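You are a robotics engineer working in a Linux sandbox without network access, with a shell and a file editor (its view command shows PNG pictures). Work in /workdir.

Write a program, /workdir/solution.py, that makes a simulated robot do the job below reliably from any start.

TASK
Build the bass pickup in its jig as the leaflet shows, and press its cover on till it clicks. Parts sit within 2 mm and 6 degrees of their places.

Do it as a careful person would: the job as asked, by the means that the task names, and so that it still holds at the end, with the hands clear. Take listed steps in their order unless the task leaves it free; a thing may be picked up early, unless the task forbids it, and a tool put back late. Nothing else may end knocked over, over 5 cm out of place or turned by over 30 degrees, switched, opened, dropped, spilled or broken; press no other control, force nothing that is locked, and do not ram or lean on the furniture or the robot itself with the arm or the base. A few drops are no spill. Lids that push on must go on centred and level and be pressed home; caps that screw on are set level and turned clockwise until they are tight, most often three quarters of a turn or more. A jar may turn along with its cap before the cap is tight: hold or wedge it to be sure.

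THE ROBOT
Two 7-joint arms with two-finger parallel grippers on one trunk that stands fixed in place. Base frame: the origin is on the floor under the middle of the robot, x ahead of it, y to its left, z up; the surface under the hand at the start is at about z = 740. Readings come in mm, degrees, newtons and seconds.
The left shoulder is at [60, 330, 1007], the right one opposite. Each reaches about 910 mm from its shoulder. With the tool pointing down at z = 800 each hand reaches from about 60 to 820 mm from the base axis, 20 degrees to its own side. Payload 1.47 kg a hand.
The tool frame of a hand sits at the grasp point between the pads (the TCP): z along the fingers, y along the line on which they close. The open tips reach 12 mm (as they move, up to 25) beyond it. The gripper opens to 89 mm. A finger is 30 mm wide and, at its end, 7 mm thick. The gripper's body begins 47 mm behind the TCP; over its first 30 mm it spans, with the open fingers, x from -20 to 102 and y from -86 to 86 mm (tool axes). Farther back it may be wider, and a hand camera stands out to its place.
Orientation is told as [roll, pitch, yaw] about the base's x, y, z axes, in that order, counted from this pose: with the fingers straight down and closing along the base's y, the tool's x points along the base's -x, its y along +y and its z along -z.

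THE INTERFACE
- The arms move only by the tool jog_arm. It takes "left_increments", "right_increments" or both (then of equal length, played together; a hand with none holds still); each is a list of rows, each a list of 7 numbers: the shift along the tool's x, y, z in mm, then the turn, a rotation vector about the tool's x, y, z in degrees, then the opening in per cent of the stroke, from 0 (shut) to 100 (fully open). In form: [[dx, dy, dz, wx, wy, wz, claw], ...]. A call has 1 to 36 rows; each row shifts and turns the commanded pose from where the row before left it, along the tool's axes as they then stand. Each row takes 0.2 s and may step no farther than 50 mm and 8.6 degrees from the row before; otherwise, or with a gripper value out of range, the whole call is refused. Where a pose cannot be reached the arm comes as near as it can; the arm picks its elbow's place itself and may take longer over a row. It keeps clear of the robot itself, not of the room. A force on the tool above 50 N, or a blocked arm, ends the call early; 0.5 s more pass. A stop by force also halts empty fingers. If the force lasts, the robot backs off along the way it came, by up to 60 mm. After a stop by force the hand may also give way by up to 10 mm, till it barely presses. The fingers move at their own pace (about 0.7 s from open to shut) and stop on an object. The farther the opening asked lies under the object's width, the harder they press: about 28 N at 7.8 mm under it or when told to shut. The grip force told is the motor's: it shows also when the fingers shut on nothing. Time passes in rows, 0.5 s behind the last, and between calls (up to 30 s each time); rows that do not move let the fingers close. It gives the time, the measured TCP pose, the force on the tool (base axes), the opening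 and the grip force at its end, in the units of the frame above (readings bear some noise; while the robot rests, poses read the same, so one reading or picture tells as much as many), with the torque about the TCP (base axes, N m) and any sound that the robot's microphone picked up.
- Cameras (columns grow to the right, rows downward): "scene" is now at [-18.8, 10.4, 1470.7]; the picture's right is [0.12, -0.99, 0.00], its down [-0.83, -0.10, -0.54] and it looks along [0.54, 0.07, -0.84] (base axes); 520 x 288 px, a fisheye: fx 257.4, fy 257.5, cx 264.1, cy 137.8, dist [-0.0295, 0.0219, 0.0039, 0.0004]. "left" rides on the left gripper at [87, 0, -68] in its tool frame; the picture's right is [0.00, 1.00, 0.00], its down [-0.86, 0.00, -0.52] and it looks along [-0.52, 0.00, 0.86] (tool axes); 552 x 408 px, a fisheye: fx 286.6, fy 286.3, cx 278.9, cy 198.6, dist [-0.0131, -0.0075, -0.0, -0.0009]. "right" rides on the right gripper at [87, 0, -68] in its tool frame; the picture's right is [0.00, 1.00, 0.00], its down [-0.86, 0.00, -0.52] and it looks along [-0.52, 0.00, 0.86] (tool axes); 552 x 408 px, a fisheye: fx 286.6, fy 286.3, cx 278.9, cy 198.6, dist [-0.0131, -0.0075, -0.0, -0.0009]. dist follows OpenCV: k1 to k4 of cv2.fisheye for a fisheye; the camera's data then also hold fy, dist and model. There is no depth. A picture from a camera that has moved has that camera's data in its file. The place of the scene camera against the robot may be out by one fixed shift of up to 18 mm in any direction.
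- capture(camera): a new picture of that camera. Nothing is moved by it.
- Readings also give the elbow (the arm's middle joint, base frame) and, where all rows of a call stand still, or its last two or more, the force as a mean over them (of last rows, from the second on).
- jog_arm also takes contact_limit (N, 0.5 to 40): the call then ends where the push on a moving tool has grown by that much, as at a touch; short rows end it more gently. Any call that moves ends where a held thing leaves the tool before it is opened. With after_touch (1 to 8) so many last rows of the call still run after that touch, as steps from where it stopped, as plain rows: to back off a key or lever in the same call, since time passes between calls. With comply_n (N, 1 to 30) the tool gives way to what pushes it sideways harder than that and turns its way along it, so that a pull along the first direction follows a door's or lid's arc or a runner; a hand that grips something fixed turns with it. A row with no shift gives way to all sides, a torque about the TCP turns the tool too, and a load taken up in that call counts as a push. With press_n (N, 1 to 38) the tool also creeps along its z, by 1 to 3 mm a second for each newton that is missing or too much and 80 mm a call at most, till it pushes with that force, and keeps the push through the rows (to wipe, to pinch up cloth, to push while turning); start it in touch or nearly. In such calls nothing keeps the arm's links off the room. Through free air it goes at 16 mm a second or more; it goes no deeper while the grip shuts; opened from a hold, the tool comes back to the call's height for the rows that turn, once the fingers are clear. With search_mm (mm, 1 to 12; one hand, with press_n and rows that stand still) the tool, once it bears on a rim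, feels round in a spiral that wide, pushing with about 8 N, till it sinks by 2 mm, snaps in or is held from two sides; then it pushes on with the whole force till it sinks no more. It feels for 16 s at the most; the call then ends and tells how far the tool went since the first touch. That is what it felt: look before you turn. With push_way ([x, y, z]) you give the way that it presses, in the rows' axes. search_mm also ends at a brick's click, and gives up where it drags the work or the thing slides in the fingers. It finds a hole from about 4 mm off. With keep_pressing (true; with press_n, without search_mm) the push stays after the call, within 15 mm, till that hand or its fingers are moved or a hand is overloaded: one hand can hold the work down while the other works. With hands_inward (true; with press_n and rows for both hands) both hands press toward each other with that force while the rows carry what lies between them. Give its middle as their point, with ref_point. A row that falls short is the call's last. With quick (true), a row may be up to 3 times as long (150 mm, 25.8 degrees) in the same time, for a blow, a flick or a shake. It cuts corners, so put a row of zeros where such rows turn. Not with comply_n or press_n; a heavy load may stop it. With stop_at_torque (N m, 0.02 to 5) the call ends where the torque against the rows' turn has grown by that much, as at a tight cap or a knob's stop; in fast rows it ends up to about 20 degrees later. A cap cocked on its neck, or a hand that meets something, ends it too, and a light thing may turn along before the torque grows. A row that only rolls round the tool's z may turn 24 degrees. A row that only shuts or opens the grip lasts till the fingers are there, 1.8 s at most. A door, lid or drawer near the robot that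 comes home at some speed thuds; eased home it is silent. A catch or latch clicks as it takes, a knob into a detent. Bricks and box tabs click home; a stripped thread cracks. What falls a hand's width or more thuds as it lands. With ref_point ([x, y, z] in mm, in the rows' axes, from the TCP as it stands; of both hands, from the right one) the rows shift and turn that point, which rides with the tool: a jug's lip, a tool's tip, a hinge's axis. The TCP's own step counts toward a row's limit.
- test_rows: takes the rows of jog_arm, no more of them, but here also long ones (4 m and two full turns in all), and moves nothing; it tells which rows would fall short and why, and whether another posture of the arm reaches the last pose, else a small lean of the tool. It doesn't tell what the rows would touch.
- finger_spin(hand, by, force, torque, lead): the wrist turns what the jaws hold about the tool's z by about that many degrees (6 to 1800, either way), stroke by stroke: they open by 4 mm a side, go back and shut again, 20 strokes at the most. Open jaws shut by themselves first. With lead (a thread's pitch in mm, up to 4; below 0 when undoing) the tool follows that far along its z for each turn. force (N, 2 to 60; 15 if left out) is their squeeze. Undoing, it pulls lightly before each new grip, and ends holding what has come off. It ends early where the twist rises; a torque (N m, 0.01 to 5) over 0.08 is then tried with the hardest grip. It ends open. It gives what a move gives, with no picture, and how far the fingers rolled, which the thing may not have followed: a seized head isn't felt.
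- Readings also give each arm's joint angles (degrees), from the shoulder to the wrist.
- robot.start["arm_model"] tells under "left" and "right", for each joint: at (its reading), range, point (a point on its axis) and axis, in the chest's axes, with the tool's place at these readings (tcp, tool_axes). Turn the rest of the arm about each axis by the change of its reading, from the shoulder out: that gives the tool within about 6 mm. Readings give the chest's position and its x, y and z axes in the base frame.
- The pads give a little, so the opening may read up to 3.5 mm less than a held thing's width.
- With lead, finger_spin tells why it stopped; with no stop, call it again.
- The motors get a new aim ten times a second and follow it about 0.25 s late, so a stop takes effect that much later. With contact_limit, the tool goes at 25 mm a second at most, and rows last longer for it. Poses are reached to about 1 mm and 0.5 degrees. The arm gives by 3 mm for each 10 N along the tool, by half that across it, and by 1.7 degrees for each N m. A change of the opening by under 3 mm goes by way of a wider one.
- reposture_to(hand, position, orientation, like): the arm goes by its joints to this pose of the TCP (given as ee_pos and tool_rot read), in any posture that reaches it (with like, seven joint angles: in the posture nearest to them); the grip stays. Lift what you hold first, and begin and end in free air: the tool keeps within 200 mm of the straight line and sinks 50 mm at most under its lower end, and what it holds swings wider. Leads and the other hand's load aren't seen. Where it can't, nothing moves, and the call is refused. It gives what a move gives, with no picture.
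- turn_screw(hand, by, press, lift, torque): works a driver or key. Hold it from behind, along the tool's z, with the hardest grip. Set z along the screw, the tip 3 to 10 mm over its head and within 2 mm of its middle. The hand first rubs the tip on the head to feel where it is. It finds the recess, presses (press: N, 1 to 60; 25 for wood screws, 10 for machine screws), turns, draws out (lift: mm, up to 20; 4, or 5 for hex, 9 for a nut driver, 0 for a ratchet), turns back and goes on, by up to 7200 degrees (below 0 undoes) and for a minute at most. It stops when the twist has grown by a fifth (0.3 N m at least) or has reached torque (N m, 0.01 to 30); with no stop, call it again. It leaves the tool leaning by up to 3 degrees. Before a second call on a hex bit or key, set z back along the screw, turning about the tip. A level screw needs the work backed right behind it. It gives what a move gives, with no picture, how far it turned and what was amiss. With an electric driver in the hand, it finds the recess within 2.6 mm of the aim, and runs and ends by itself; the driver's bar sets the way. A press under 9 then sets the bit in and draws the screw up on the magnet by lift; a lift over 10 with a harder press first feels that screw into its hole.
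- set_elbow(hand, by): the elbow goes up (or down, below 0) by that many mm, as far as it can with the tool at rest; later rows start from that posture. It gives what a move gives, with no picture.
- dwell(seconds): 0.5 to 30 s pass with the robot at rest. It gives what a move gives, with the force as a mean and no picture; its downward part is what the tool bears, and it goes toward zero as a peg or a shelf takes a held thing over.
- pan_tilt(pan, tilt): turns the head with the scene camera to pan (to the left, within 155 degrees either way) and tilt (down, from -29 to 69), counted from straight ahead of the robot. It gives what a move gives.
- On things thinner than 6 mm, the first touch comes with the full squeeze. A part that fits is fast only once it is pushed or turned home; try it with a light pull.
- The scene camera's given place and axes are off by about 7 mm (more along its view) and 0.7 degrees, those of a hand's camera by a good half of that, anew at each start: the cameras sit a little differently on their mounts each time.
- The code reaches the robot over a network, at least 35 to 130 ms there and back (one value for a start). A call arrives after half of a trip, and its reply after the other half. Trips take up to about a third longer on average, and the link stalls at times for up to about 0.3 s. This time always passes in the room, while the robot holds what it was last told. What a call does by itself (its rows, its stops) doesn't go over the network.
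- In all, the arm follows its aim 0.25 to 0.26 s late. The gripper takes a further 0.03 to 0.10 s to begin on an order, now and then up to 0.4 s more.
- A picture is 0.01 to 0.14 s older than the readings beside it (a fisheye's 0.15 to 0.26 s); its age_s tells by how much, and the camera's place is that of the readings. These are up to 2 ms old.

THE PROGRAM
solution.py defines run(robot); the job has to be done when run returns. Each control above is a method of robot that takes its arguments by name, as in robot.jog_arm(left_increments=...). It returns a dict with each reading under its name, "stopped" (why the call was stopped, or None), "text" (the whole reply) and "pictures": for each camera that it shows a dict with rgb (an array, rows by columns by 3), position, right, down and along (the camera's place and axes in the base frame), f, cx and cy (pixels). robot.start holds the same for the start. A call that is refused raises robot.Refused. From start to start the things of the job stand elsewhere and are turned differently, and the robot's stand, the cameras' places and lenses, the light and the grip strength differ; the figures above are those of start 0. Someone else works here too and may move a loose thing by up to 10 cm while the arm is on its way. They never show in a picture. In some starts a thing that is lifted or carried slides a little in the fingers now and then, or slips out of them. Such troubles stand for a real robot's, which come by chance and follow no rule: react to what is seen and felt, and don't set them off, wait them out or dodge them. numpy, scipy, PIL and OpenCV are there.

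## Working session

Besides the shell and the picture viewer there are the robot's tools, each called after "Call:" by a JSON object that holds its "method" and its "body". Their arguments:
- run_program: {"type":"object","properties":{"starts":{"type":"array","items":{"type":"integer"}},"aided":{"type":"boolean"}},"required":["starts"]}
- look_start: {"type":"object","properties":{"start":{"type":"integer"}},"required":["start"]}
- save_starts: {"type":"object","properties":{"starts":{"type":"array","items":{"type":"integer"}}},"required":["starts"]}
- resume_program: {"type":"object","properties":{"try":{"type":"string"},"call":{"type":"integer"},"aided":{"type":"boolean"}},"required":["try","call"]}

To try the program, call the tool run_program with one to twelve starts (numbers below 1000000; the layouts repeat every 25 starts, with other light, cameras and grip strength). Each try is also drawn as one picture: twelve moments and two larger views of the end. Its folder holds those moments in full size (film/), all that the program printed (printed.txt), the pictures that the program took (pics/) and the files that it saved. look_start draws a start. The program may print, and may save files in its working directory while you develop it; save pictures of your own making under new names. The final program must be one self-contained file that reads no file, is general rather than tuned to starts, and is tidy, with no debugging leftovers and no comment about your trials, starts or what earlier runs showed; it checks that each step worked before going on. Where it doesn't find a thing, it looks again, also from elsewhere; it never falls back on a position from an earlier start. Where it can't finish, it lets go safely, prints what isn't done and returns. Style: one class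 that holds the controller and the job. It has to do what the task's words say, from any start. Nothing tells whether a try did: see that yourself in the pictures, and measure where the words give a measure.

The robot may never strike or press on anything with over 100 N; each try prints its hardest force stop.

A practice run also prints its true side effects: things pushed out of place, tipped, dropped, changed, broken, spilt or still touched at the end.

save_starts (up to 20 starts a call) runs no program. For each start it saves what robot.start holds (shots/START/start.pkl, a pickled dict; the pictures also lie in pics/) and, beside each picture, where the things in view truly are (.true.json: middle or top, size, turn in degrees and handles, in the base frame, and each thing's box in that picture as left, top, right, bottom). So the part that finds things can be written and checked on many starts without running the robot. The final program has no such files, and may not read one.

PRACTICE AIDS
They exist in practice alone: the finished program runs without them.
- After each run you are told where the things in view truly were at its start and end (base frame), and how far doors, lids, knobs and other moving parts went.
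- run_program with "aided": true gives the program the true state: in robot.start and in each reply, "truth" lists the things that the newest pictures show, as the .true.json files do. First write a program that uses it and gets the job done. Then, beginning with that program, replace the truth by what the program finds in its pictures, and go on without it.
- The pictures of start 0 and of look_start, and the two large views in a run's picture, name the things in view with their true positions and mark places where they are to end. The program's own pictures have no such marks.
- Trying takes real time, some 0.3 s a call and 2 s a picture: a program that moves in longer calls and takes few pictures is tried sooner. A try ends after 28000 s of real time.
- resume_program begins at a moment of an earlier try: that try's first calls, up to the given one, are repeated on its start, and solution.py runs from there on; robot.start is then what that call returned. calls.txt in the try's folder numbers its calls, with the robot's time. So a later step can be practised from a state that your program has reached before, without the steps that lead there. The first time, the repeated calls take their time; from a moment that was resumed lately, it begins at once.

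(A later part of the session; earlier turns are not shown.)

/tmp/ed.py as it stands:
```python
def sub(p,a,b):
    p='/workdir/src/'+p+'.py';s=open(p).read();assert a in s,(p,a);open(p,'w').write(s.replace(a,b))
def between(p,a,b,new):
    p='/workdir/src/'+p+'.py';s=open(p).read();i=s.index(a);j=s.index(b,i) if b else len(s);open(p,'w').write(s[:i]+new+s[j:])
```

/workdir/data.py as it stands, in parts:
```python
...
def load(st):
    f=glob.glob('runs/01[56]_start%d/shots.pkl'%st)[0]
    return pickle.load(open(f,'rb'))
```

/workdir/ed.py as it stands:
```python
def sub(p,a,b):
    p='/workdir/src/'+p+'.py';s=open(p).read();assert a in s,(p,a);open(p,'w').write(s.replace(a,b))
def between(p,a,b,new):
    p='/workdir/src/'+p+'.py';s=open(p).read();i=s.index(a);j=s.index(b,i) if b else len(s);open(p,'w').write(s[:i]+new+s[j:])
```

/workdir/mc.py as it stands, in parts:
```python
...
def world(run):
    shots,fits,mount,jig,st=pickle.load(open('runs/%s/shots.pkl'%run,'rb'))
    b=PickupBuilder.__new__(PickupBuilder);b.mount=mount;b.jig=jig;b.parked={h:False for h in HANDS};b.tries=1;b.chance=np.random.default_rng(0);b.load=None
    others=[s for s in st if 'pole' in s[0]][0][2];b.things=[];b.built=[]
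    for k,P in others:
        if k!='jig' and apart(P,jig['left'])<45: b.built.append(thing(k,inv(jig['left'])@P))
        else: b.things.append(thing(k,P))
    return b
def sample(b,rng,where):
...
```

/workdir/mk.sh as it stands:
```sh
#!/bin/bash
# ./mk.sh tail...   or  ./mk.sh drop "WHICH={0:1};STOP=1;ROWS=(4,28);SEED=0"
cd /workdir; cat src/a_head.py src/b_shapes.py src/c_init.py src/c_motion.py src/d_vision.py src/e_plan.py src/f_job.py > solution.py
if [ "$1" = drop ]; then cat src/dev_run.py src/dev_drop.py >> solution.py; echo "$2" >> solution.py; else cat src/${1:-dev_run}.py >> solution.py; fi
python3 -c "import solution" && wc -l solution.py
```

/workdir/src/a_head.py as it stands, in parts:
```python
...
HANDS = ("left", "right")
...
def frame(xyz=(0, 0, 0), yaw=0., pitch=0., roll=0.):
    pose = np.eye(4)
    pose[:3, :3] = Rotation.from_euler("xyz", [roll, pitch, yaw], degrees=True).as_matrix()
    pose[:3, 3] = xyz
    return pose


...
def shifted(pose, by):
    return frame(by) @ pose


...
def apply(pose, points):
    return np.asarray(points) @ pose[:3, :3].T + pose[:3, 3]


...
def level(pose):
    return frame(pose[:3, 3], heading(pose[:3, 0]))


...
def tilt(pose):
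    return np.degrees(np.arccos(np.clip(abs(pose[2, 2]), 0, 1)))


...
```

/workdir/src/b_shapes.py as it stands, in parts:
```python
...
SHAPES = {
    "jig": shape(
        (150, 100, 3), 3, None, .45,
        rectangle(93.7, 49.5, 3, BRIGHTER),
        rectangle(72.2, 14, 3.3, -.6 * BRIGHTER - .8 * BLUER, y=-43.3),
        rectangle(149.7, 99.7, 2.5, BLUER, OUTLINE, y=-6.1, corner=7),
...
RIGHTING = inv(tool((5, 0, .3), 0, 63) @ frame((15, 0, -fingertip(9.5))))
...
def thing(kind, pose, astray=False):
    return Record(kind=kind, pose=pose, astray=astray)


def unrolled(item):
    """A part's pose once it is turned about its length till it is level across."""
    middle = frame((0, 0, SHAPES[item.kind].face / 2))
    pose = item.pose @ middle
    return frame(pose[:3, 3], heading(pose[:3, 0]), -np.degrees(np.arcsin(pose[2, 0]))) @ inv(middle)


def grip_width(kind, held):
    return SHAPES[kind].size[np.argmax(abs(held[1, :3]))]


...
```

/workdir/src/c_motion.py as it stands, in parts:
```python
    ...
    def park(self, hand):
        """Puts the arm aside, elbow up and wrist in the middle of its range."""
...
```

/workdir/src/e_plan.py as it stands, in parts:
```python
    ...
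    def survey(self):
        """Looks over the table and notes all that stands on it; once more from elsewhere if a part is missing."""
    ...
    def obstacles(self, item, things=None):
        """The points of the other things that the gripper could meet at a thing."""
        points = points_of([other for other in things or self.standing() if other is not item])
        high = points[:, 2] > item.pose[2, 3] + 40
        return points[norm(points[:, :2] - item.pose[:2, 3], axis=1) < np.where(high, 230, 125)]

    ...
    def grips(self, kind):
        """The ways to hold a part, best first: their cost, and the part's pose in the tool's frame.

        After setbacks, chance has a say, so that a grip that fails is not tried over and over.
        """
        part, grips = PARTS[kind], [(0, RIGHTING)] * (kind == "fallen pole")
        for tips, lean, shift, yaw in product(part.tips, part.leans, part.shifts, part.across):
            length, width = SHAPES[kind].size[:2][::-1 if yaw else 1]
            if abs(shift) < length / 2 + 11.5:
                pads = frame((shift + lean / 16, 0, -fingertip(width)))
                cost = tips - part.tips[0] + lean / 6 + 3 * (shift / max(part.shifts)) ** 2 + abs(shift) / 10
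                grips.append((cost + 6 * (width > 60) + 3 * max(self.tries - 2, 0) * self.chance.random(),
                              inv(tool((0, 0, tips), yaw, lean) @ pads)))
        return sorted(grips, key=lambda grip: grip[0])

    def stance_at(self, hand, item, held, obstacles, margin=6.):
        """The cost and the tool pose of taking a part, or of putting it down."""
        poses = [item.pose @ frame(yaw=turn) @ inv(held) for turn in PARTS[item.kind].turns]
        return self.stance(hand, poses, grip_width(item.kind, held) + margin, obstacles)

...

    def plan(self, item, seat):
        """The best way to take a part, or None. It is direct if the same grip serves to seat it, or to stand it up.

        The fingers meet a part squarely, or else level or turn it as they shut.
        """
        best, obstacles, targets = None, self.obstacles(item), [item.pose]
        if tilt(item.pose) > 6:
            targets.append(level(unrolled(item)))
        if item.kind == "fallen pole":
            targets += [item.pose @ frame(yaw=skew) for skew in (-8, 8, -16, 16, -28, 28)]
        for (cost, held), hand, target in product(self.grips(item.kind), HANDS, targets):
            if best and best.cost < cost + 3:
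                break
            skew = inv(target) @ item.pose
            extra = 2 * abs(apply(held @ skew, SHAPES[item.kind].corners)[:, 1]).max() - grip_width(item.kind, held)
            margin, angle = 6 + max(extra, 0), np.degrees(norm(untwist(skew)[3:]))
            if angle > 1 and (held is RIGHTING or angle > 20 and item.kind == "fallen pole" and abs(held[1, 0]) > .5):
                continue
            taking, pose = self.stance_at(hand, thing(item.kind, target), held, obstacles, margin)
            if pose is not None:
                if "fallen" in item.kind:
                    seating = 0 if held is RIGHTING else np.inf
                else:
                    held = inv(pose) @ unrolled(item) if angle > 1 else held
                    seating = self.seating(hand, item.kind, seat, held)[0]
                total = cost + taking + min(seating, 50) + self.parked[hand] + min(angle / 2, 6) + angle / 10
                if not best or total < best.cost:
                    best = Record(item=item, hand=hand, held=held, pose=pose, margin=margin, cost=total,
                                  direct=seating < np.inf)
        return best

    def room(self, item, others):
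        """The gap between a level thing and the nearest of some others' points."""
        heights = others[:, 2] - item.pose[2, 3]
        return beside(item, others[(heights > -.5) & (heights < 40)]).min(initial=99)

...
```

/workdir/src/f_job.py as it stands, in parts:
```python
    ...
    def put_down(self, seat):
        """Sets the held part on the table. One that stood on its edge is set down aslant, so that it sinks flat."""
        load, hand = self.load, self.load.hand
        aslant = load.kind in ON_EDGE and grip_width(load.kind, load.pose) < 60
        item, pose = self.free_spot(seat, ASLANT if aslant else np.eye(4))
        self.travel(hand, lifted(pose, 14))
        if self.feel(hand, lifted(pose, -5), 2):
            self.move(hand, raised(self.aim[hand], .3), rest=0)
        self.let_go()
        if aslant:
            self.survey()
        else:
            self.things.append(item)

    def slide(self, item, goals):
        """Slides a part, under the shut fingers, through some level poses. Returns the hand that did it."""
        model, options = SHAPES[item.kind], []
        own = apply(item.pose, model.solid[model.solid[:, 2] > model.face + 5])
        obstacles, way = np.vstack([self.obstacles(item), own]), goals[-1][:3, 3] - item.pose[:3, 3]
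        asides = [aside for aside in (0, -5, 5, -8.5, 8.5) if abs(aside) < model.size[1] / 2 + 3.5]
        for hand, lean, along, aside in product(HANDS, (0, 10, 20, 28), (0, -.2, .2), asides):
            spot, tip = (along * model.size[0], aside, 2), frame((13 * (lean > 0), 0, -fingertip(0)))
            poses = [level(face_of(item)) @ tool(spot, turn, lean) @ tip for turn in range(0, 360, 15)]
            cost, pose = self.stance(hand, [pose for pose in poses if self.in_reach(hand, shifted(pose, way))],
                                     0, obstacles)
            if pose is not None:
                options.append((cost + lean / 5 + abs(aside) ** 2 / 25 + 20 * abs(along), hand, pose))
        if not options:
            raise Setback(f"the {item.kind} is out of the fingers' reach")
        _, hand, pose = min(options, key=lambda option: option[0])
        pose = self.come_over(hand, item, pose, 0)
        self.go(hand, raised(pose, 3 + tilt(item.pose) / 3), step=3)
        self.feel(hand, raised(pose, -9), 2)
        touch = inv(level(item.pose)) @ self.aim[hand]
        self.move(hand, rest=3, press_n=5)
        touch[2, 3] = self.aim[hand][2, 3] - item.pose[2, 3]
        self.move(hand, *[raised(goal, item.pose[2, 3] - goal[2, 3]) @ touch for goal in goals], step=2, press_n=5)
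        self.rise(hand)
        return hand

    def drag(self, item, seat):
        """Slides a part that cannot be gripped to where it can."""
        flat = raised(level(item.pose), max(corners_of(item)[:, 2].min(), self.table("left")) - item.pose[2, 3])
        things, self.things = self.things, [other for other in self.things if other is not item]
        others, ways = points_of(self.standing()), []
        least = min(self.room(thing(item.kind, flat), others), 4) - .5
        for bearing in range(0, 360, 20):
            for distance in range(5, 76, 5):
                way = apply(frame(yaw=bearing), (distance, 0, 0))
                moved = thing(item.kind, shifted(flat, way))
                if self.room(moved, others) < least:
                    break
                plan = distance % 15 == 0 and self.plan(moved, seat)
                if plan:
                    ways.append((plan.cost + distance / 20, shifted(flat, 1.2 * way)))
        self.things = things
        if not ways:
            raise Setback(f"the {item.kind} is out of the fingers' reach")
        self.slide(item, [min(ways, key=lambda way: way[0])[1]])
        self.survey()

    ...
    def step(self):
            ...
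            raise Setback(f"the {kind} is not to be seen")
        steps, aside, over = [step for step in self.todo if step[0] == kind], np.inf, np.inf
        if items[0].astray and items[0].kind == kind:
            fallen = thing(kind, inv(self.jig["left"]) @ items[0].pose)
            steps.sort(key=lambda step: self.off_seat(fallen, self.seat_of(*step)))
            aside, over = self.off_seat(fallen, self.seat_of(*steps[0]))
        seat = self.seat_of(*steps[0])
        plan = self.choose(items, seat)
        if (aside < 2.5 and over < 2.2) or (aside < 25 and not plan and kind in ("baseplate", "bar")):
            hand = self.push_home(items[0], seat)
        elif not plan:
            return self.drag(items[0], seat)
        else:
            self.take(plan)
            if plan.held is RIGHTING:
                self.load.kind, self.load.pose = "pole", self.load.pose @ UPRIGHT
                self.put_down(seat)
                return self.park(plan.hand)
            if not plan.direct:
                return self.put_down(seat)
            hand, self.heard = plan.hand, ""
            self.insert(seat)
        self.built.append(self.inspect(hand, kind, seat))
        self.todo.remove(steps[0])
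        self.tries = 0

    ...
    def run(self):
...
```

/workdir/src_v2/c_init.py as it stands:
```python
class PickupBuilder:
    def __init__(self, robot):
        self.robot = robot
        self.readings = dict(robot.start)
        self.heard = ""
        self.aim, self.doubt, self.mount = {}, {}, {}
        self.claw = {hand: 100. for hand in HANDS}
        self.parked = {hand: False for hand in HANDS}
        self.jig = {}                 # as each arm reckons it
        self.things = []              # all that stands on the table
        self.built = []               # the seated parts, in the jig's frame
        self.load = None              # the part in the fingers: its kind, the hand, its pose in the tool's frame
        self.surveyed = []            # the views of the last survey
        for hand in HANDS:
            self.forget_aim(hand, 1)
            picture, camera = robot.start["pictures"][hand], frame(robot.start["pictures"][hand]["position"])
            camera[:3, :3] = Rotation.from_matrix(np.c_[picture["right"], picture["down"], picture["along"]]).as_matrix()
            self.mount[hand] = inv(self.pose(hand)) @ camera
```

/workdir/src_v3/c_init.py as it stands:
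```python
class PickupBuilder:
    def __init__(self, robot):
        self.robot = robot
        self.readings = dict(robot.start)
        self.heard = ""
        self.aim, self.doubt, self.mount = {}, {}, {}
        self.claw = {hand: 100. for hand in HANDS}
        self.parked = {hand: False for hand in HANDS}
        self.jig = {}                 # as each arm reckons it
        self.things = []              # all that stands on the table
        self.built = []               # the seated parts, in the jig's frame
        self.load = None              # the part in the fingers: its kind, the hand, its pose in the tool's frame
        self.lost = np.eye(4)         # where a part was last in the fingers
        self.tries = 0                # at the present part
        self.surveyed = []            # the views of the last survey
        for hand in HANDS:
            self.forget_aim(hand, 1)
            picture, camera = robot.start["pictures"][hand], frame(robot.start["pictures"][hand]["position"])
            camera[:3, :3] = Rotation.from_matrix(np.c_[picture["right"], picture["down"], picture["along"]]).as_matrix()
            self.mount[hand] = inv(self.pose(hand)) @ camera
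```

```bash
cat /tmp/bash_jobs.1000/8cdf10f70b9d/std*; cd /workdir; cat > t9.py <<'E'
from mc import *
import cProfile,pstats
b=world('035_start52');rng=np.random.default_rng(1);it=sample(b,rng,'wall');b.things.append(it)
print(len(b.obstacles(it)))
cProfile.run('b.plan(it,frame((9.5,11.5,2)))','/tmp/p');pstats.Stats('/tmp/p').sort_stats('cumtime').print_stats(14)
E
OMP_NUM_THREADS=1 python3 t9.py | cut -c1-150 | tail -22
```

```text
real	9m57.555s
user	17m18.295s
sys	0m5.286s
wall plan 0.88 direct 0.02 t 2.37 [(675, 88, -1, 129), (675, 57, 59, 97), (625, 81, -63, 178), (625, 88, -1, 129), (625, 88, 0, 130)]
margin plan 1.00 direct 0.06 t 2.89 []
top plan 1.00 direct 0.07 t 2.71 []
table plan 0.93 direct 0.14 t 1.91 [(575, 128, 53, 179), (625, 284, -2, 155), (625, 277, -40, 121)]
         507624 function calls in 2.292 seconds

   Ordered by: cumulative time
   List reduced from 116 to 14 due to restriction <14>

   ncalls  tottime  percall  cumtime  percall filename:lineno(function)
        1    0.000    0.000    2.292    2.292 {built-in method builtins.exec}
        1    0.000    0.000    2.292    2.292 <string>:1(<module>)
        1    0.050    0.050    2.292    2.292 /workdir/built:956(plan)
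     1178    0.039    0.000    1.614    0.001 /workdir/built:940(stance_at)
     1178    0.032    0.000    1.256    0.001 /workdir/built:913(stance)
     1156    0.021    0.000    0.505    0.000 /workdir/built:906(clearance)
     1548    0.010    0.000    0.500    0.000 /workdir/built:443(in_reach)
     1358    0.113    0.000    0.450    0.000 /workdir/built:58(untwist)
     4867    0.297    0.000    0.405    0.000 /workdir/built:38(frame)
     1156    0.004    0.000    0.385    0.000 {built-in method builtins.all}
     3468    0.009    0.000    0.381    0.000 /workdir/built:444(<genexpr>)
     4892    0.008    0.000    0.290    0.000 {built-in method builtins.min}
     4624    0.115    0.000    0.282    0.000 /workdir/built:910(<genexpr>)
     7242    0.218    0.000    0.254    0.000 /workdir/built:76(apply)
```

```bash
cd /workdir; python3 - <<'E'
from ed import *
between('e_plan','    def plan(self, item, seat):','    def room(','''    def plan(self, item, seat):
        """The best way to take a part, or None. It is direct if the same grip serves to seat it, or to stand it up.

        The fingers meet a part squarely, or else they level it or turn it as they shut.
        """
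        best, obstacles, upright = None, self.obstacles(item), level(unrolled(item))
        targets = [(0, item.pose)] + [(6, upright)] * (tilt(item.pose) > 6)
        if item.kind == "fallen pole":
            targets += [(abs(skew) / 2, item.pose @ frame(yaw=skew)) for skew in (-8, 8, -17, 17)]
        for (cost, held), hand, (awry, target) in product(self.grips(item.kind), HANDS, targets):
            if (best and best.cost < cost + awry + 3) or (awry and held is RIGHTING):
                continue
            span = 2 * abs(apply(held @ inv(target) @ item.pose, SHAPES[item.kind].corners)[:, 1]).max()
            margin = 6 + max(span - grip_width(item.kind, held), 0)
            taking, pose = self.stance_at(hand, thing(item.kind, target), held, obstacles, margin)
            if pose is not None:
                held = inv(pose) @ unrolled(item) if target is upright else held
                seating = 0 if "fallen" in item.kind else self.seating(hand, item.kind, seat, held)[0]
                total = cost + awry + taking + min(seating, 50) + self.parked[hand]
                if not best or total < best.cost:
                    best = Record(item=item, hand=hand, held=held, pose=pose, margin=margin, cost=total,
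                                  direct=held is RIGHTING if "fallen" in item.kind else seating < np.inf)
        return best

''')
sub('e_plan','[(0, RIGHTING)]','[(-50, RIGHTING)]')
sub('f_job','''        obstacles, way = np.vstack([self.obstacles(item), own]), goals[-1][:3, 3] - item.pose[:3, 3]
''','''        way = (goals[-1] - item.pose)[:3, 3] * (1, 1, 0)
        obstacles = np.vstack([own, *(self.obstacles(item) - np.linspace([0 * way], [way], 2 + int(norm(way) / 12)))])
''')
between('f_job','        for bearing in range(0, 360, 20):','        self.things = things','''        for bearing in range(0, 360, 20):
            for distance in range(5, 16 if "pole" in item.kind else 76, 5):
                way = apply(frame(yaw=bearing), (distance, 0, 0))
                moved = thing(item.kind, shifted(flat, way))
                if self.room(moved, others) < least:
                    break
                plan = distance % 15 == 0 and self.plan(moved, seat)
                if plan:
                    ways.append((plan.cost + distance / 20, shifted(flat, 1.2 * way)))
''')
sub('f_job','''not plan and kind in ("baseplate", "bar")):''','''not plan and kind not in ("coil", "pole")):''')
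sub('f_job','''        if aslant:
            self.survey()''','''        if "fallen" in load.kind:
            self.survey()''')
sub('f_job','''                self.put_down(seat)
                return self.park(plan.hand)
            if not plan.direct:''','''                self.park(plan.hand)
                self.put_down(seat)
                return self.park(plan.hand)
            if not plan.direct:''')
E
time OMP_NUM_THREADS=1 timeout 500 python3 mc.py
```

```text
multiprocessing.pool.RemoteTraceback: 
"""
Traceback (most recent call last):
  File "/workdir/mc.py", line 34, in one
    it=sample(b,rng,where);b.things.append(it);t=time.time();p=b.plan(it,seat);b.things.pop()
                                                               ~~~~~~^^^^^^^^^
  File "/workdir/built", line 962, in plan
    targets = [(0, item.pose)] + [(6, upright)] * (tilt(item.pose) > 6)
                                 ~~~~~~~~~~~~~~~^~~~~~~~~~~~~~~~~~~~~~~
TypeError: can't multiply sequence by non-int of type 'numpy.bool'
"""

The above exception was the direct cause of the following exception:

Traceback (most recent call last):
  File "/workdir/mc.py", line 41, in <module>
    with Pool(2) as p: R=sum(p.map(one,[(r,w) for r in runs for w in('wall','margin','top','table')]),[])
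                             ~~~~~^^^^^^^^^^^^^^^^^^^^^^^^^^^^^^^^^^^^^^^^^^^^^^^^^^^^^^^^^^^^^^^^^^^
TypeError: can't multiply sequence by non-int of type 'numpy.bool'

real	0m2.275s
user	0m2.239s
sys	0m0.961s
```

```bash
cd /workdir; python3 - <<'E'
from ed import *
sub('e_plan','''        best, obstacles, upright = None, self.obstacles(item), level(unrolled(item))
        targets = [(0, item.pose)] + [(6, upright)] * (tilt(item.pose) > 6)
''','''        best, obstacles, upright = None, self.obstacles(item), level(unrolled(item))
        targets = [(0, item.pose), (6, upright)] if tilt(item.pose) > 6 else [(0, item.pose)]
''')
E
time OMP_NUM_THREADS=1 timeout 500 python3 mc.py
```

```text
wall plan 0.86 direct 0.02 t 0.53 [(675, 88, -1, 129), (675, 57, 59, 97), (625, 81, -63, 178), (675, 88, -1, 129), (625, 88, -54, -159)]
margin plan 1.00 direct 0.06 t 0.44 []
top plan 1.00 direct 0.07 t 0.20 []
table plan 0.92 direct 0.14 t 0.24 [(575, 128, 53, 179), (625, 69, -75, 126), (625, 281, -40, -156)]
real	1m38.241s
user	2m45.800s
sys	0m3.182s
```

```bash
cd /workdir; cp -r src src_v5; ./mk.sh drop "WHICH={5:1,7:1,10:1,12:1};STOP=14;ROWS=(6,24);SEED=4"
```

```text
1448 solution.py
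```

Call:
{"method": "run_program", "body": {"starts": [75,76,77,78,79,80,81,82], "aided": true}}

```text
start 75: the program ran to its end; ended at 1046 s after 652 calls; force stops 0; side effects: none; picture: runs/036_start75/film.png
truly, at the start (base frame, mm): pickup baseplate middle [588.0, 238.0, 750.0], turned -102.0 degrees; ferrite bar middle [541.0, 103.0, 757.0], turned -97.0 degrees; wound coil middle [603.0, 36.0, 746.0], turned -95.0 degrees; wound coil middle [699.0, 322.0, 746.0], turned 147.0 degrees; pole piece middle [491.0, 215.0, 752.0], turned 129.0 degrees; pole piece middle [683.0, 192.0, 752.0], turned 156.0 degrees; pole piece middle [575.0, -75.0, 752.0], turned 37.0 degrees; pole piece middle [503.0, -90.0, 752.0], turned 81.0 degrees; pole piece middle [671.0, 261.0, 752.0], turned 5.0 degrees; pole piece middle [558.0, -3.0, 752.0], turned 38.0 degrees; pole piece middle [592.0, 159.0, 752.0], turned 63.0 degrees; pickup cover middle [531.0, -176.0, 750.0], turned 173.0 degrees; pole holder middle [685.0, -130.0, 747.0], turned -90.0 degrees; magnet rest middle [541.0, 103.0, 747.0], turned -97.0 degrees
truly, at the end (base frame, mm): pickup baseplate middle [675.0, 60.0, 769.0], turned 90.0 degrees; wound coil middle [664.0, 60.0, 773.0], turned -90.0 degrees; wound coil middle [687.0, 60.0, 773.0], turned 90.0 degrees; pole piece middle [687.0, 89.0, 773.0], turned 131.0 degrees; pole piece middle [683.0, 192.0, 752.0], turned 156.0 degrees; pole piece middle [645.0, 55.0, 767.0], turned -8.0 degrees; pole piece middle [759.0, 115.0, 752.0], turned -86.0 degrees; pole piece middle [687.0, 51.0, 773.0], turned -155.0 degrees; pole piece middle [671.0, 261.0, 752.0], turned 5.0 degrees; pole piece middle [687.0, 70.0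, 773.0], turned 38.0 degrees; pole piece middle [592.0, 159.0, 752.0], turned 63.0 degrees; pickup cover middle [531.0, -176.0, 750.0], turned 173.0 degrees; magnet rest middle [541.0, 103.0, 747.0], turned -97.0 degrees; pole holder middle [685.0, -130.0, 747.0], turned -90.0 degrees; leaflet middle [923.0, 93.0, 873.0], turned -84.0 degrees
Setback: the coil is no longer where it was
Setback: the pole slipped out of the fingers
Setback: the pole slipped out of the fingers
built 7 robot time 1045.8 real 1743

start 76: the program ran to its end; ended at 1990 s after 1220 calls; force stops 0; side effects: none; picture: runs/036_start76/film.png
truly, at the start (base frame, mm): pickup baseplate middle [536.0, 199.0, 750.0], turned -108.0 degrees; ferrite bar middle [515.0, -15.0, 757.0], turned -90.0 degrees; wound coil middle [599.0, 104.0, 746.0], turned 18.0 degrees; wound coil middle [702.0, 105.0, 746.0], turned -91.0 degrees; pole piece middle [691.0, -394.0, 752.0], turned -159.0 degrees; pole piece middle [726.0, -375.0, 752.0], turned -150.0 degrees; pole piece middle [766.0, -276.0, 752.0], turned 74.0 degrees; pole piece middle [606.0, -268.0, 752.0], turned -78.0 degrees; pole piece middle [600.0, 43.0, 752.0], turned 117.0 degrees; pole piece middle [766.0, -186.0, 752.0], turned -128.0 degrees; pole piece middle [747.0, -72.0, 752.0], turned -82.0 degrees; pole piece middle [505.0, -360.0, 752.0], turned -45.0 degrees; pickup cover middle [515.0, -147.0, 750.0], turned -14.0 degrees; pole holder middle [685.0, -230.0, 747.0], turned -90.0 degrees; magnet rest middle [515.0, -15.0, 747.0], turned -90.0 degrees
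truly, at the end (base frame, mm): pickup baseplate middle [675.0, -39.0, 769.0], turned -90.0 degrees; ferrite bar middle [675.0, -37.0, 765.0], turned -90.0 degrees; wound coil middle [686.0, -39.0, 775.0], turned 90.0 degrees; wound coil middle [702.0, 105.0, 746.0], turned -91.0 degrees; pole piece middle [691.0, -394.0, 752.0], turned -159.0 degrees; pole piece middle [726.0, -375.0, 752.0], turned -150.0 degrees; pole piece middle [766.0, -276.0, 752.0], turned 74.0 degrees; pole piece middle [606.0, -268.0, 752.0], turned -78.0 degrees; pole piece middle [600.0, 43.0, 752.0], turned 117.0 degrees; pole piece middle [766.0, -186.0, 752.0], turned -128.0 degrees; pole piece middle [747.0, -72.0, 752.0], turned -82.0 degrees; pole piece middle [505.0, -360.0, 752.0], turned -45.0 degrees; pickup cover middle [515.0, -147.0, 750.0], turned -14.0 degrees; magnet rest middle [515.0, -15.0, 747.0], turned -90.0 degrees; pole holder middle [685.0, -230.0, 747.0], turned -90.0 degrees; leaflet middle [940.0, -86.0, 873.0], turned -78.0 degrees
Setback: the coil does not sit in its seat
Setback: the coil does not sit in its seat
Setback: the coil does not sit in its seat
Setback: the coil does not sit in its seat
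Setback: the coil does not sit in its seat
Setback: the fingers missed the coil
Setback: the coil does not sit in its seat
Setback: the coil does not sit in its seat
Setback: the coil does not sit in its seat
built 2 robot time 1990.0 real 2715

start 77: the program ran to its end; ended at 1992 s after 1204 calls; force stops 0; side effects: none; picture: runs/036_start77/film.png
truly, at the start (base frame, mm): pickup baseplate middle [446.0, 225.0, 751.0], turned -139.0 degrees; ferrite bar middle [459.0, 71.0, 757.0], turned -105.0 degrees; wound coil middle [621.0, 312.0, 746.0], turned 33.0 degrees; wound coil middle [636.0, 205.0, 746.0], turned 55.0 degrees; pole piece middle [509.0, -151.0, 752.0], turned -92.0 degrees; pole piece middle [421.0, -22.0, 752.0], turned 12.0 degrees; pole piece middle [642.0, -77.0, 752.0], turned 169.0 degrees; pole piece middle [675.0, 88.0, 752.0], turned 153.0 degrees; pole piece middle [366.0, 147.0, 752.0], turned -79.0 degrees; pole piece middle [749.0, -172.0, 752.0], turned -42.0 degrees; pole piece middle [457.0, -48.0, 752.0], turned 25.0 degrees; pole piece middle [616.0, -239.0, 752.0], turned 37.0 degrees; pickup cover middle [416.0, -166.0, 750.0], turned -46.0 degrees; magnet rest middle [459.0, 71.0, 747.0], turned -105.0 degrees; pole holder middle [585.0, -130.0, 747.0], turned -90.0 degrees; leaflet middle [836.0, 94.0, 873.0], turned -97.0 degrees
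truly, at the end (base frame, mm): pickup baseplate middle [575.0, 61.0, 769.0], turned 90.0 degrees; ferrite bar middle [576.0, 60.0, 764.0], turned -90.0 degrees; wound coil middle [587.0, 61.0, 773.0], turned -90.0 degrees; wound coil middle [564.0, 61.0, 773.0], turned -90.0 degrees; pole piece middle [587.0, 32.0, 773.0], turned 141.0 degrees; pole piece middle [587.0, 70.0, 773.0], turned 146.0 degrees; pole piece middle [564.0, 70.0, 773.0], turned 123.0 degrees; pole piece middle [564.0, 51.0, 773.0], turned 46.0 degrees; pole piece middle [587.0, 89.0, 773.0], turned -86.0 degrees; pole piece middle [564.0, 32.0, 773.0], turned 88.0 degrees; pole piece middle [587.0, 51.0, 773.0], turned 15.0 degrees; pole piece middle [564.0, 89.0, 773.0], turned 66.0 degrees; pickup cover middle [575.0, 61.0, 773.0], turned 90.0 degrees; tuning machine middle [655.0, -574.0, 758.0], turned -90.0 degrees; tuning machine middle [656.0, -636.0, 758.0], turned -90.0 degrees; pole holder middle [585.0, -130.0, 747.0], turned -90.0 degrees
Setback: the pole slipped out of the fingers
Setback: the pole does not go into its seat
Setback: the pole slipped out of the fingers
Setback: the pole slipped out of the fingers
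Setback: the cover slipped out of the fingers
The pickup is built and its cover has clicked.
built 13 robot time 1991.8 real 2687

start 78: the program ran to its end; ended at 1939 s after 1205 calls; force stops 0; side effects: none; picture: runs/036_start78/film.png
truly, at the start (base frame, mm): pickup baseplate middle [518.0, 202.0, 750.0], turned 65.0 degrees; ferrite bar middle [441.0, 34.0, 757.0], turned -95.0 degrees; wound coil middle [661.0, 234.0, 746.0], turned 36.0 degrees; wound coil middle [651.0, 141.0, 746.0], turned 168.0 degrees; pole piece middle [506.0, 6.0, 752.0], turned 168.0 degrees; pole piece middle [474.0, -198.0, 752.0], turned 3.0 degrees; pole piece middle [582.0, -362.0, 752.0], turned -102.0 degrees; pole piece middle [697.0, -75.0, 752.0], turned -63.0 degrees; pole piece middle [569.0, -188.0, 752.0], turned -179.0 degrees; pole piece middle [543.0, 122.0, 752.0], turned 62.0 degrees; pole piece middle [524.0, -185.0, 752.0], turned -74.0 degrees; pickup cover middle [502.0, -103.0, 750.0], turned -126.0 degrees; magnet rest middle [441.0, 34.0, 747.0], turned -95.0 degrees; pole holder middle [635.0, -180.0, 747.0], turned -90.0 degrees
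truly, at the end (base frame, mm): wound coil middle [637.0, 11.0, 773.0], turned 90.0 degrees; pole piece middle [637.0, 20.0, 773.0], turned -10.0 degrees; pole piece middle [637.0, 39.0, 773.0], turned 17.0 degrees; pole piece middle [614.0, 20.0, 773.0], turned -74.0 degrees; pole piece middle [614.0, -18.0, 773.0], turned -32.0 degrees; pole piece middle [614.0, 39.0, 773.0], turned -162.0 degrees; pole piece middle [636.0, -18.0, 773.0], turned 74.0 degrees; pole piece middle [637.0, 1.0, 773.0], turned -66.0 degrees; pole piece middle [614.0, 1.0, 773.0], turned 93.0 degrees; pickup cover middle [625.0, 11.0, 773.0], turned -90.0 degrees; pole holder middle [635.0, -180.0, 747.0], turned -90.0 degrees
Setback: the baseplate is no longer where it was
Setback: the pole slipped out of the fingers
Setback: the pole slipped out of the fingers
Setback: the pole slipped out of the fingers
Setback: the cover slipped out of the fingers
The pickup is built and its cover has clicked.
built 13 robot time 1938.7 real 2934

start 79: the program ran to its end; ended at 1724 s after 1088 calls; force stops 0; side effects: none; picture: runs/036_start79/film.png
truly, at the start (base frame, mm): pickup baseplate middle [508.0, 156.0, 751.0], turned -170.0 degrees; ferrite bar middle [517.0, -23.0, 757.0], turned -96.0 degrees; wound coil middle [617.0, 220.0, 746.0], turned 131.0 degrees; wound coil middle [740.0, 186.0, 746.0], turned -146.0 degrees; pole piece middle [587.0, 18.0, 752.0], turned 63.0 degrees; pole piece middle [592.0, 111.0, 752.0], turned -75.0 degrees; pole piece middle [601.0, -304.0, 752.0], turned -124.0 degrees; pole piece middle [632.0, -303.0, 752.0], turned 95.0 degrees; pole piece middle [496.0, 66.0, 752.0], turned 124.0 degrees; pole piece middle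 [582.0, -264.0, 752.0], turned 27.0 degrees; pole piece middle [521.0, -222.0, 752.0], turned -114.0 degrees; pole piece middle [451.0, -80.0, 752.0], turned 68.0 degrees; pickup cover middle [570.0, -142.0, 750.0], turned -143.0 degrees; magnet rest middle [517.0, -23.0, 747.0], turned -96.0 degrees; pole holder middle [685.0, -180.0, 747.0], turned -90.0 degrees
truly, at the end (base frame, mm): pickup baseplate middle [675.0, 10.0, 769.0], turned 90.0 degrees; ferrite bar middle [675.0, 9.0, 764.0], turned -90.0 degrees; wound coil middle [687.0, 10.0, 773.0], turned 90.0 degrees; wound coil middle [663.0, 10.0, 773.0], turned 90.0 degrees; pole piece middle [663.0, 38.0, 773.0], turned 68.0 degrees; pole piece middle [663.0, 19.0, 773.0], turned -83.0 degrees; pole piece middle [663.0, 0.0, 773.0], turned -73.0 degrees; pole piece middle [663.0, -19.0, 773.0], turned 135.0 degrees; pole piece middle [687.0, 0.0, 773.0], turned 21.0 degrees; pole piece middle [687.0, -18.0, 773.0], turned -52.0 degrees; pole piece middle [687.0, 19.0, 773.0], turned -93.0 degrees; pole piece middle [687.0, 38.0, 773.0], turned 79.0 degrees; pickup cover middle [675.0, 10.0, 773.0], turned -90.0 degrees
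Setback: the pole slipped out of the fingers
Setback: the pole slipped out of the fingers
Setback: the pole slipped out of the fingers
Setback: the cover slipped out of the fingers
The pickup is built and its cover has clicked.
built 13 robot time 1724.5 real 2651

start 80: the program ran to its end; ended at 2164 s after 1331 calls; force stops 0; side effects: none; picture: runs/036_start80/film.png
truly, at the start (base frame, mm): pickup baseplate middle [461.0, 280.0, 750.0], turned 66.0 degrees; ferrite bar middle [464.0, 36.0, 757.0], turned -89.0 degrees; wound coil middle [546.0, 7.0, 746.0], turned 101.0 degrees; wound coil middle [515.0, 171.0, 746.0], turned 153.0 degrees; pole piece middle [551.0, -90.0, 752.0], turned 75.0 degrees; pole piece middle [444.0, -73.0, 752.0], turned -171.0 degrees; pole piece middle [531.0, -118.0, 752.0], turned -20.0 degrees; pole piece middle [615.0, -241.0, 752.0], turned -62.0 degrees; pole piece middle [505.0, 115.0, 752.0], turned 55.0 degrees; pole piece middle [742.0, -193.0, 752.0], turned 35.0 degrees; pole piece middle [706.0, -99.0, 752.0], turned 30.0 degrees; pole piece middle [670.0, -227.0, 752.0], turned 21.0 degrees; pickup cover middle [542.0, -229.0, 750.0], turned -93.0 degrees; pole holder middle [635.0, -130.0, 747.0], turned -90.0 degrees; magnet rest middle [464.0, 36.0, 747.0], turned -89.0 degrees
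truly, at the end (base frame, mm): pickup baseplate middle [625.0, 60.0, 769.0], turned -90.0 degrees; wound coil middle [614.0, 60.0, 773.0], turned 90.0 degrees; wound coil middle [637.0, 60.0, 773.0], turned 89.0 degrees; pole piece middle [637.0, 32.0, 773.0], turned 156.0 degrees; pole piece middle [637.0, 89.0, 773.0], turned -152.0 degrees; pole piece middle [637.0, 51.0, 773.0], turned -27.0 degrees; pole piece middle [614.0, 89.0, 773.0], turned -50.0 degrees; pole piece middle [637.0, 69.0, 773.0], turned 113.0 degrees; pole piece middle [614.0, 51.0, 773.0], turned 121.0 degrees; pole piece middle [614.0, 70.0, 773.0], turned 54.0 degrees; pickup cover middle [625.0, 60.0, 773.0], turned -90.0 degrees; tuning machine middle [705.0, -574.0, 758.0], turned -90.0 degrees
Setback: the pole slipped out of the fingers
Setback: the pole slipped out of the fingers
Setback: the pole slipped out of the fingers
Setback: the pole cannot be seated as it is held
Setback: the cover slipped out of the fingers
The pickup is built and its cover has clicked.
built 13 robot time 2164.4 real 3036

start 81: the program ran to its end; ended at 1738 s after 1077 calls; force stops 0; side effects: none; picture: runs/036_start81/film.png
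truly, at the start (base frame, mm): pickup baseplate middle [615.0, 140.0, 751.0], turned -7.0 degrees; ferrite bar middle [508.0, 78.0, 757.0], turned -109.0 degrees; wound coil middle [433.0, -33.0, 746.0], turned 90.0 degrees; wound coil middle [478.0, 182.0, 746.0], turned -157.0 degrees; pole piece middle [732.0, -7.0, 752.0], turned -39.0 degrees; pole piece middle [728.0, -163.0, 752.0], turned -136.0 degrees; pole piece middle [741.0, -55.0, 752.0], turned -85.0 degrees; pole piece middle [541.0, -60.0, 752.0], turned -109.0 degrees; pole piece middle [733.0, 31.0, 752.0], turned -101.0 degrees; pole piece middle [738.0, -117.0, 752.0], turned -11.0 degrees; pole piece middle [676.0, 39.0, 752.0], turned 25.0 degrees; pole piece middle [740.0, -316.0, 752.0], turned -132.0 degrees; pickup cover middle [520.0, -129.0, 750.0], turned -158.0 degrees; pole holder middle [635.0, -180.0, 747.0], turned -90.0 degrees; magnet rest middle [508.0, 78.0, 747.0], turned -109.0 degrees; leaflet middle [875.0, -60.0, 873.0], turned -92.0 degrees
truly, at the end (base frame, mm): pickup baseplate middle [625.0, 10.0, 769.0], turned -90.0 degrees; wound coil middle [637.0, 10.0, 773.0], turned 89.0 degrees; wound coil middle [614.0, 9.0, 773.0], turned 90.0 degrees; pole piece middle [637.0, 20.0, 773.0], turned -1.0 degrees; pole piece middle [614.0, -19.0, 773.0], turned -138.0 degrees; pole piece middle [614.0, 19.0, 773.0], turned -102.0 degrees; pole piece middle [637.0, 39.0, 773.0], turned -148.0 degrees; pole piece middle [636.0, -18.0, 773.0], turned -139.0 degrees; pole piece middle [637.0, 0.0, 773.0], turned 11.0 degrees; pole piece middle [614.0, 0.0, 773.0], turned -3.0 degrees; pole piece middle [615.0, 38.0, 773.0], turned -14.0 degrees; pickup cover middle [625.0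, 10.0, 773.0], turned -90.0 degrees; pole holder middle [635.0, -180.0, 747.0], turned -90.0 degrees; magnet rest middle [508.0, 78.0, 747.0], turned -109.0 degrees
Setback: the pole slipped out of the fingers
Setback: the pole slipped out of the fingers
Setback: the pole slipped out of the fingers
Setback: the cover slipped out of the fingers
Setback: the cover does not go into its seat
The pickup is built and its cover has clicked.
built 13 robot time 1738.4 real 2458

start 82: the program ran to its end; ended at 1663 s after 1044 calls; force stops 0; side effects: none; picture: runs/036_start82/film.png
truly, at the start (base frame, mm): pickup baseplate middle [421.0, 377.0, 750.0], turned 120.0 degrees; ferrite bar middle [471.0, 85.0, 757.0], turned -83.0 degrees; wound coil middle [536.0, 277.0, 746.0], turned 161.0 degrees; wound coil middle [455.0, 222.0, 746.0], turned 100.0 degrees; pole piece middle [469.0, -29.0, 752.0], turned 4.0 degrees; pole piece middle [547.0, 23.0, 752.0], turned -122.0 degrees; pole piece middle [662.0, -146.0, 752.0], turned -28.0 degrees; pole piece middle [641.0, -230.0, 752.0], turned 33.0 degrees; pole piece middle [502.0, -120.0, 752.0], turned 23.0 degrees; pole piece middle [399.0, 36.0, 752.0], turned -151.0 degrees; pole piece middle [661.0, -38.0, 752.0], turned -101.0 degrees; pickup cover middle [428.0, -178.0, 750.0], turned 84.0 degrees; magnet rest middle [471.0, 85.0, 747.0], turned -83.0 degrees; pole holder middle [585.0, -80.0, 747.0], turned -90.0 degrees; leaflet middle [802.0, 101.0, 873.0], turned -94.0 degrees
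truly, at the end (base frame, mm): pickup baseplate middle [574.0, 110.0, 769.0], turned 90.0 degrees; wound coil middle [563.0, 110.0, 773.0], turned 90.0 degrees; wound coil middle [586.0, 110.0, 773.0], turned 90.0 degrees; pole piece middle [586.0, 119.0, 773.0], turned 33.0 degrees; pole piece middle [586.0, 81.0, 773.0], turned 10.0 degrees; pole piece middle [563.0, 100.0, 773.0], turned 51.0 degrees; pole piece middle [563.0, 138.0, 773.0], turned 79.0 degrees; pole piece middle [563.0, 81.0, 773.0], turned -36.0 degrees; pole piece middle [585.0, 100.0, 773.0], turned 39.0 degrees; pole piece middle [586.0, 138.0, 773.0], turned -124.0 degrees; pole piece middle [563.0, 119.0, 773.0], turned -56.0 degrees; pickup cover middle [574.0, 110.0, 773.0], turned 90.0 degrees; tuning machine middle [655.0, -524.0, 758.0], turned -90.0 degrees; tuning machine middle [655.0, -586.0, 758.0], turned -90.0 degrees; magnet rest middle [471.0, 85.0, 747.0], turned -83.0 degrees; tuning machine middle [737.0, -524.0, 758.0], turned -90.0 degrees
Setback: the pole slipped out of the fingers
Setback: the pole slipped out of the fingers
Setback: the pole slipped out of the fingers
Setback: the cover slipped out of the fingers
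The pickup is built and its cover has clicked.
built 13 robot time 1663.1 real 2385
```

```bash
cd /workdir; python3 lg.py 036 | cut -c1-420; grep -v '  find \|fit T:jig' runs/036_start76/log.txt | sed -n '1,75p' | cut -c1-200 | grep -v '^ *[0-9.]* *shut' | sed -n '16,62p'
```

```text
== 036_start75 drag new coil(583,12,746,-96,0) 273 !the coil is no longer where it was SEATED 
  412 DROP pole new piece(694,69,785,10,90) found fallen pole(695,68,780,0,0,99) put_down new piece(499,2,745,135,90) found fallen pole(500,2,740,0,0,44) put_down SEATED new piece(687,51,773,-155,180) SEATED new piece(645,55,767,-8,90) 
  871 DROP pole found NOTHING
== 036_start76 new bar(675,-37,766,-90,3) SEATED 270 !the coil does not sit in its seat found coil(686,-39,771,0,0,90) 476 !the coil does not sit in its seat found coil(685,-39,769,3,-2,89) 686 !the coil does not sit in its seat found coil(686,-39,771,0,0,90) 891 !the coil does not sit in its seat found coil(685,-39,771,0,0,90) 1095 !the coil does not sit in its seat found coil(686,-39,771,0,0,90) new basep(680,-39,7
== 036_start77 new piece(573,152,747,-166,78) 
  354 DROP pole new piece(574,246,745,-90,90) found fallen pole(576,245,742,0,-4,-3) put_down new piece(395,4,752,169,0) 654 !the pole does not go into its seat put_down SEATED 
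  803 DROP pole new piece(594,-8,767,18,90) found fallen pole(594,-8,762,-1,-4,105) put_down new piece(450,-30,745,90,90) found fallen pole(450,-30,740,0,0,0) put_down new piece(586,31,773,141,180) SEATED new piece(590,128,767,175,90) 
  1317 DROP pole found fallen pole(590,128,762,0,0,86) put_down found fallen pole(451,-30,740,0,0,0) put_down new piece(400,-1,752,41,0) SEATED 
  1786 DROP cover new cover(505,-21,762,36,14) found cover(507,-19,753,3,-14,36) SEATED
== 036_start78 new basep(556,281,750,68,0) 133 !the baseplate is no longer where it was SEATED 
  392 DROP pole new piece(580,33,767,109,90) found fallen pole(579,34,762,0,0,22) put_down new piece(500,100,745,45,90) found fallen pole(501,99,740,-2,7,136) put_down new piece(637,19,773,-12,180) SEATED new piece(635,78,767,9,90) 
  839 DROP pole found fallen pole(636,79,762,0,0,100) put_down found fallen pole(500,99,740,0,0,136) put_down new piece(499,10,752,72,0) SEATED new piece(697,11,745,52,90) 
  1316 DROP pole found fallen pole(697,10,740,0,0,143) put_down found fallen pole(500,100,740,0,0,135) put_down new piece(614,0,773,94,180) SEATED 
  1757 DROP cover found cover(625,10,764,0,-1,90) push_home SEATED
== 036_start79 drag new coil(727,258,746,-146,0) SEATED 
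  393 DROP pole new piece(643,65,767,84,90) found fallen pole(644,64,762,0,0,173) put_down new piece(549,71,745,45,90) found fallen pole(550,70,740,0,0,135) put_down new piece(576,-19,752,17,0) SEATED 
  895 DROP pole new piece(683,-59,767,-176,90) found fallen pole(683,-60,762,0,0,95) put_down found fallen pole(550,70,740,0,0,135) put_down SEATED 
  1399 DROP pole new piece(604,-297,752,-123,0) SEATED 
  1528 DROP cover new cover(533,-124,750,-126,0) found cover(532,-125,740,0,0,54) SEATED
== 036_start80 drag new coil(528,7,746,100,0) SEATED 
  399 DROP pole new piece(636,68,785,7,90) found fallen pole(637,67,781,0,0,97) new piece(639,68,785,7,90) put_down new piece(526,-29,745,135,90) found fallen pole(526,-31,740,0,0,46) put_down new piece(637,69,773,113,180) SEATED 
  898 DROP pole new piece(647,-2,767,27,90) found fallen pole(648,-2,762,0,0,117) put_down new piece(524,-29,745,135,90) found fallen pole(524,-29,740,0,0,44) put_down new piece(637,31,773,156,180) SEATED new piece(625,-7,767,146,90) 
  1435 DROP pole found fallen pole(625,-7,762,0,0,55) put_down found fallen pole(527,-29,740,0,0,45) put_down SEATED 1849 !the pole cannot be seated as it is held put_down SEATED 
  1961 DROP cover new cover(624,-7,778,-61,29) found cover(624,-2,769,-13,-26,119) SEATED
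== 036_start81 
  340 DROP pole new piece(636,-62,774,-113,0) found pole(636,-62,762,0,0,0) SEATED 
  577 DROP pole new piece(627,-47,774,-71,0) found pole(627,-47,762,0,0,0) SEATED 
  852 DROP pole new piece(610,9,785,-163,89) found fallen pole(610,8,780,0,0,104) new piece(608,7,785,-166,90) put_down new piece(501,-19,745,-90,90) found fallen pole(502,-19,740,0,0,0) put_down new piece(525,-20,752,-87,0) SEATED 
  1306 DROP cover new cover(571,-58,760,139,25) found cover(559,-42,751,-25,0,139) 1623 !the cover does not go into its seat put_down new cover(501,-33,750,-90,0) SEATED new coil(636,10,775,90,3) new cover(624,10,774,-90,3) new coil(612,9,774,90,4) new piece(612,38,774,-7,4)
== 036_start82 
  332 DROP pole found pole(587,128,781,0,0,0) SEATED 
  557 DROP pole new piece(592,177,767,3,90) found fallen pole(593,176,763,0,4,95) put_down new piece(449,-10,745,90,90) found fallen pole(451,-10,740,-1,-5,1) put_down new piece(475,-9,752,-13,0) SEATED 
  1046 DROP pole new piece(648,-116,752,2,0) SEATED drag new piece(637,105,745,-54,90) found fallen pole(638,105,740,0,0,36) put_down new piece(451,-11,745,-90,90) found fallen pole(452,-11,740,0,0,-179) put_down new piece(475,-11,752,-53,0) SEATED 
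  1566 DROP cover new cover(444,-147,750,81,0) SEATED
 179.0     feel False at [515.6 -14.3 781.2] miss [0.34 1.11 0.41] F [-0.30, -0.10, 0.70]
 181.7 insert [-0.88 -0.48  2.    0.    0.    0.07]
 188.2     fit H:bar [25] [674.39 -39.68 774.53   0.09  -0.92 -90.3 ] q 1.00 d [ 0.87 -0.    0.02  0.09 -0.92 -0.04] [[674.00, -39.00], 774.00, -90.00, 1]
 188.2  -> load [  -2.48    0.     27.36 -179.7     0.   -180.  ]
 193.2     feel True at [675.4 -37.3 790. ] miss [ 0.61 -0.44  2.22] F [-0.80, -0.90, -0.20]
 195.3   ~~ NEW ferrite bar [675.00, -37.00, 766.00] -90.00 3 jog_arm [675.3 -36.2 790.7]
 196.8 inspect right bar [-0.88 -0.48  2.    0.    0.    0.07]
 202.1     fit S:bar [26] [675.19 -37.32 761.37  -0.01   0.02 -90.31] q 0.75 d [-1.48  0.55 -0.01 -0.    0.02 -0.37] [[675.00, -37.00], 761.00, -90.00, 3]
 202.1  -> inspect <kind=bar pose=[-2.37  0.07  1.99 -0.    0.02 -0.29] astray=False>
 202.1 take <item=<kind=coil pose=[598.49 104.97 740.14   0.     0.    17.66] astray=False> hand=right held=[ -0.     0.    31.06 180.     0.   180.  ] pose=[598.49 104.97 771.21 180.     0.    17.66]
 209.0     fit T:coil [27] [599.   104.26 740.55  -0.     0.02  17.45] q 0.88 d [ 0.27 -0.83  0.4  -0.    0.02 -0.21] [[599.00, 104.00], 740.00, 18.00, 0]
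 211.7     fit T:coil [28] [599.12 104.39 741.02  -0.     0.04  17.42] q 0.99 d [ 0.15  0.1   0.67 -0.    0.03 -0.04] [[599.00, 104.00], 740.00, 18.00, 0]
 216.6     feel False at [599.6 104.5 771. ] miss [ 0.48  0.11 -0.75] F [0.20, -0.20, -0.10]
 219.3 insert [-0.9  11.02  8.    0.    0.    0.07]
 227.3     fit H:coil [29] [685.03 -38.29 791.02  -0.25  -0.42 -90.18] q 0.97 d [ 0.34  0.09  0.24 -0.15 -0.52 -0.19] [[685.00, -38.00], 790.00, 90.00, 0]
 227.3  -> load [ -0.89   0.09  30.08 179.85   0.   179.98]
 233.8     feel True at [685.8 -38.4 800.4] miss [-0.18 -0.17  3.94] F [0.10, 0.30, 0.80]
 237.5 inspect right coil [-0.9  11.02  8.    0.    0.    0.07]
 242.4     fit H:coil [30] [685.76 -39.49 768.61  -0.05   1.43 -89.9 ] q 0.91 d [ 0.7  -0.38  1.24 -0.04  1.43  0.05] [[686.00, -39.00], 767.00, 90.00, 2]
 270.8     fit H:coil [31, 32, 33, 34] [685.66 -38.87 768.98  -0.83   2.12 -89.95] q 0.88 d [ 0.08 -0.48  1.61 -0.83  2.12 -0.01] [[686.00, -39.00], 767.00, 90.00, 2]
 270.8 SETBACK in inspect the coil does not sit in its seat
 275.8 survey
 341.6 find_stray coil
 385.9   search coil [51, 52, 53] t 32 0.92 [685.58 -39.   769.19   1.03  -1.97  90.18]
 385.9   search fallen coil [51, 52, 53] t 10
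 385.9  -> find_stray [<kind=coil pose=[685.58 -39.   770.86   0.     0.    90.18] astray=True>]
 385.9 take <item=<kind=coil pose=[685.58 -39.   770.86   0.     0.    90.18] astray=True> hand=right held=[ -0.     0.    31.06 180.     0.   180.  ] pose=[685.58 -39.   801.92 180.    -0.    90.18] 
 422.4     fit T:coil [55] [685.58 -38.66 770.64  -0.    -0.01  89.8 ] q 0.40 d [ 0.35  0.   -0.22 -0.   -0.01 -0.38] [[686.00, -39.00], 767.00, 90.00, 2]
 422.4     fit H:coil [55] [685.57 -38.65 770.67  -0.    -0.01  89.75] q 0.62 d [ 0.36  0.01 -0.18 -0.   -0.01 -0.43] [[686.00, -39.00], 767.00, 90.00, 2]
 425.0     fit T:coil [56] [686.01 -39.04 770.63  -0.    -0.02  90.26] q 0.57 d [-0.39 -0.44 -0.13 -0.   -0.01  0.51] [[686.00, -39.00], 767.00, 90.00, 2]
 428.2     feel False at [685.7 -39.5 801.6] miss [-0.31 -0.46 -0.16] F [0.00, -0.50, 0.20]
 430.8 insert [-0.9  11.02  8.    0.    0.    0.07]
 433.0     fit H:coil [57] [685.88 -37.59 788.84  -0.28   2.33 -89.95] q 0.90 d [-0.95  0.09 -0.76 -0.28  2.33 -0.21] [[686.00, -39.00], 785.00, 90.00, 2]
 433.0  -> load [   1.41    0.09   31.56  179.88   -0.   -179.96]
 439.4     feel True at [686.4 -38.6 803.2] miss [0.38 0.32 5.24] F [-0.30, -0.70, 0.80]
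 443.0 inspect right coil [-0.9  11.02  8.    0.    0.    0.07]
 448.1     fit H:coil [58] [686.48 -39.78 768.68  -0.01   1.43 -90.75] q 0.93 d [ 0.99  0.33  1.31 -0.    1.43 -0.8 ] [[686.00, -40.00], 767.00, 89.00, 2]
 476.6     fit H:coil [59, 60, 61, 62] [686.15 -39.53 769.36  -1.17   2.11 -90.65] q 0.89 d [ 0.74  0.01  1.99 -1.17  2.11 -0.71] [[686.00, -40.00], 767.00, 89.00, 2]
 476.6 SETBACK in inspect the coil does not sit in its seat
 481.6 survey
 547.3 find_stray coil
 591.4   search coil [79, 80, 81] t 82 0.83 [685.36 -39.38 768.98   3.16  -2.29  89.26]
 591.4   search fallen coil [79, 80, 81] t 19
 591.4  -> find_stray [<kind=coil pose=[685.36 -39.38 768.98   3.16  -2.29  89.26] astray=True>]
 591.4 take <item=<kind=coil pose=[685.36 -39.38 768.98   3.16  -2.29  89.26] astray=True> hand=right held=[ -0.     0.    31.06 180.     0.   180.  ] pose=[ 687.06  -40.64  799.97 -176.8    -0.1    8
 628.0     fit T:coil [83] [685.59 -39.47 769.14   3.16  -2.28  89.34] q 0.67 d [-0.08 -0.22  0.18 -0.    0.02  0.08] [[686.00, -40.00], 767.00, 89.00, 2]
 630.5     fit T:coil [84] [685.53 -39.51 769.31   3.15  -2.24  89.39] q 0.81 d [-0.03  0.06  0.24 -0.    0.03  0.04] [[686.00, -40.00], 767.00, 89.00, 2]
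```

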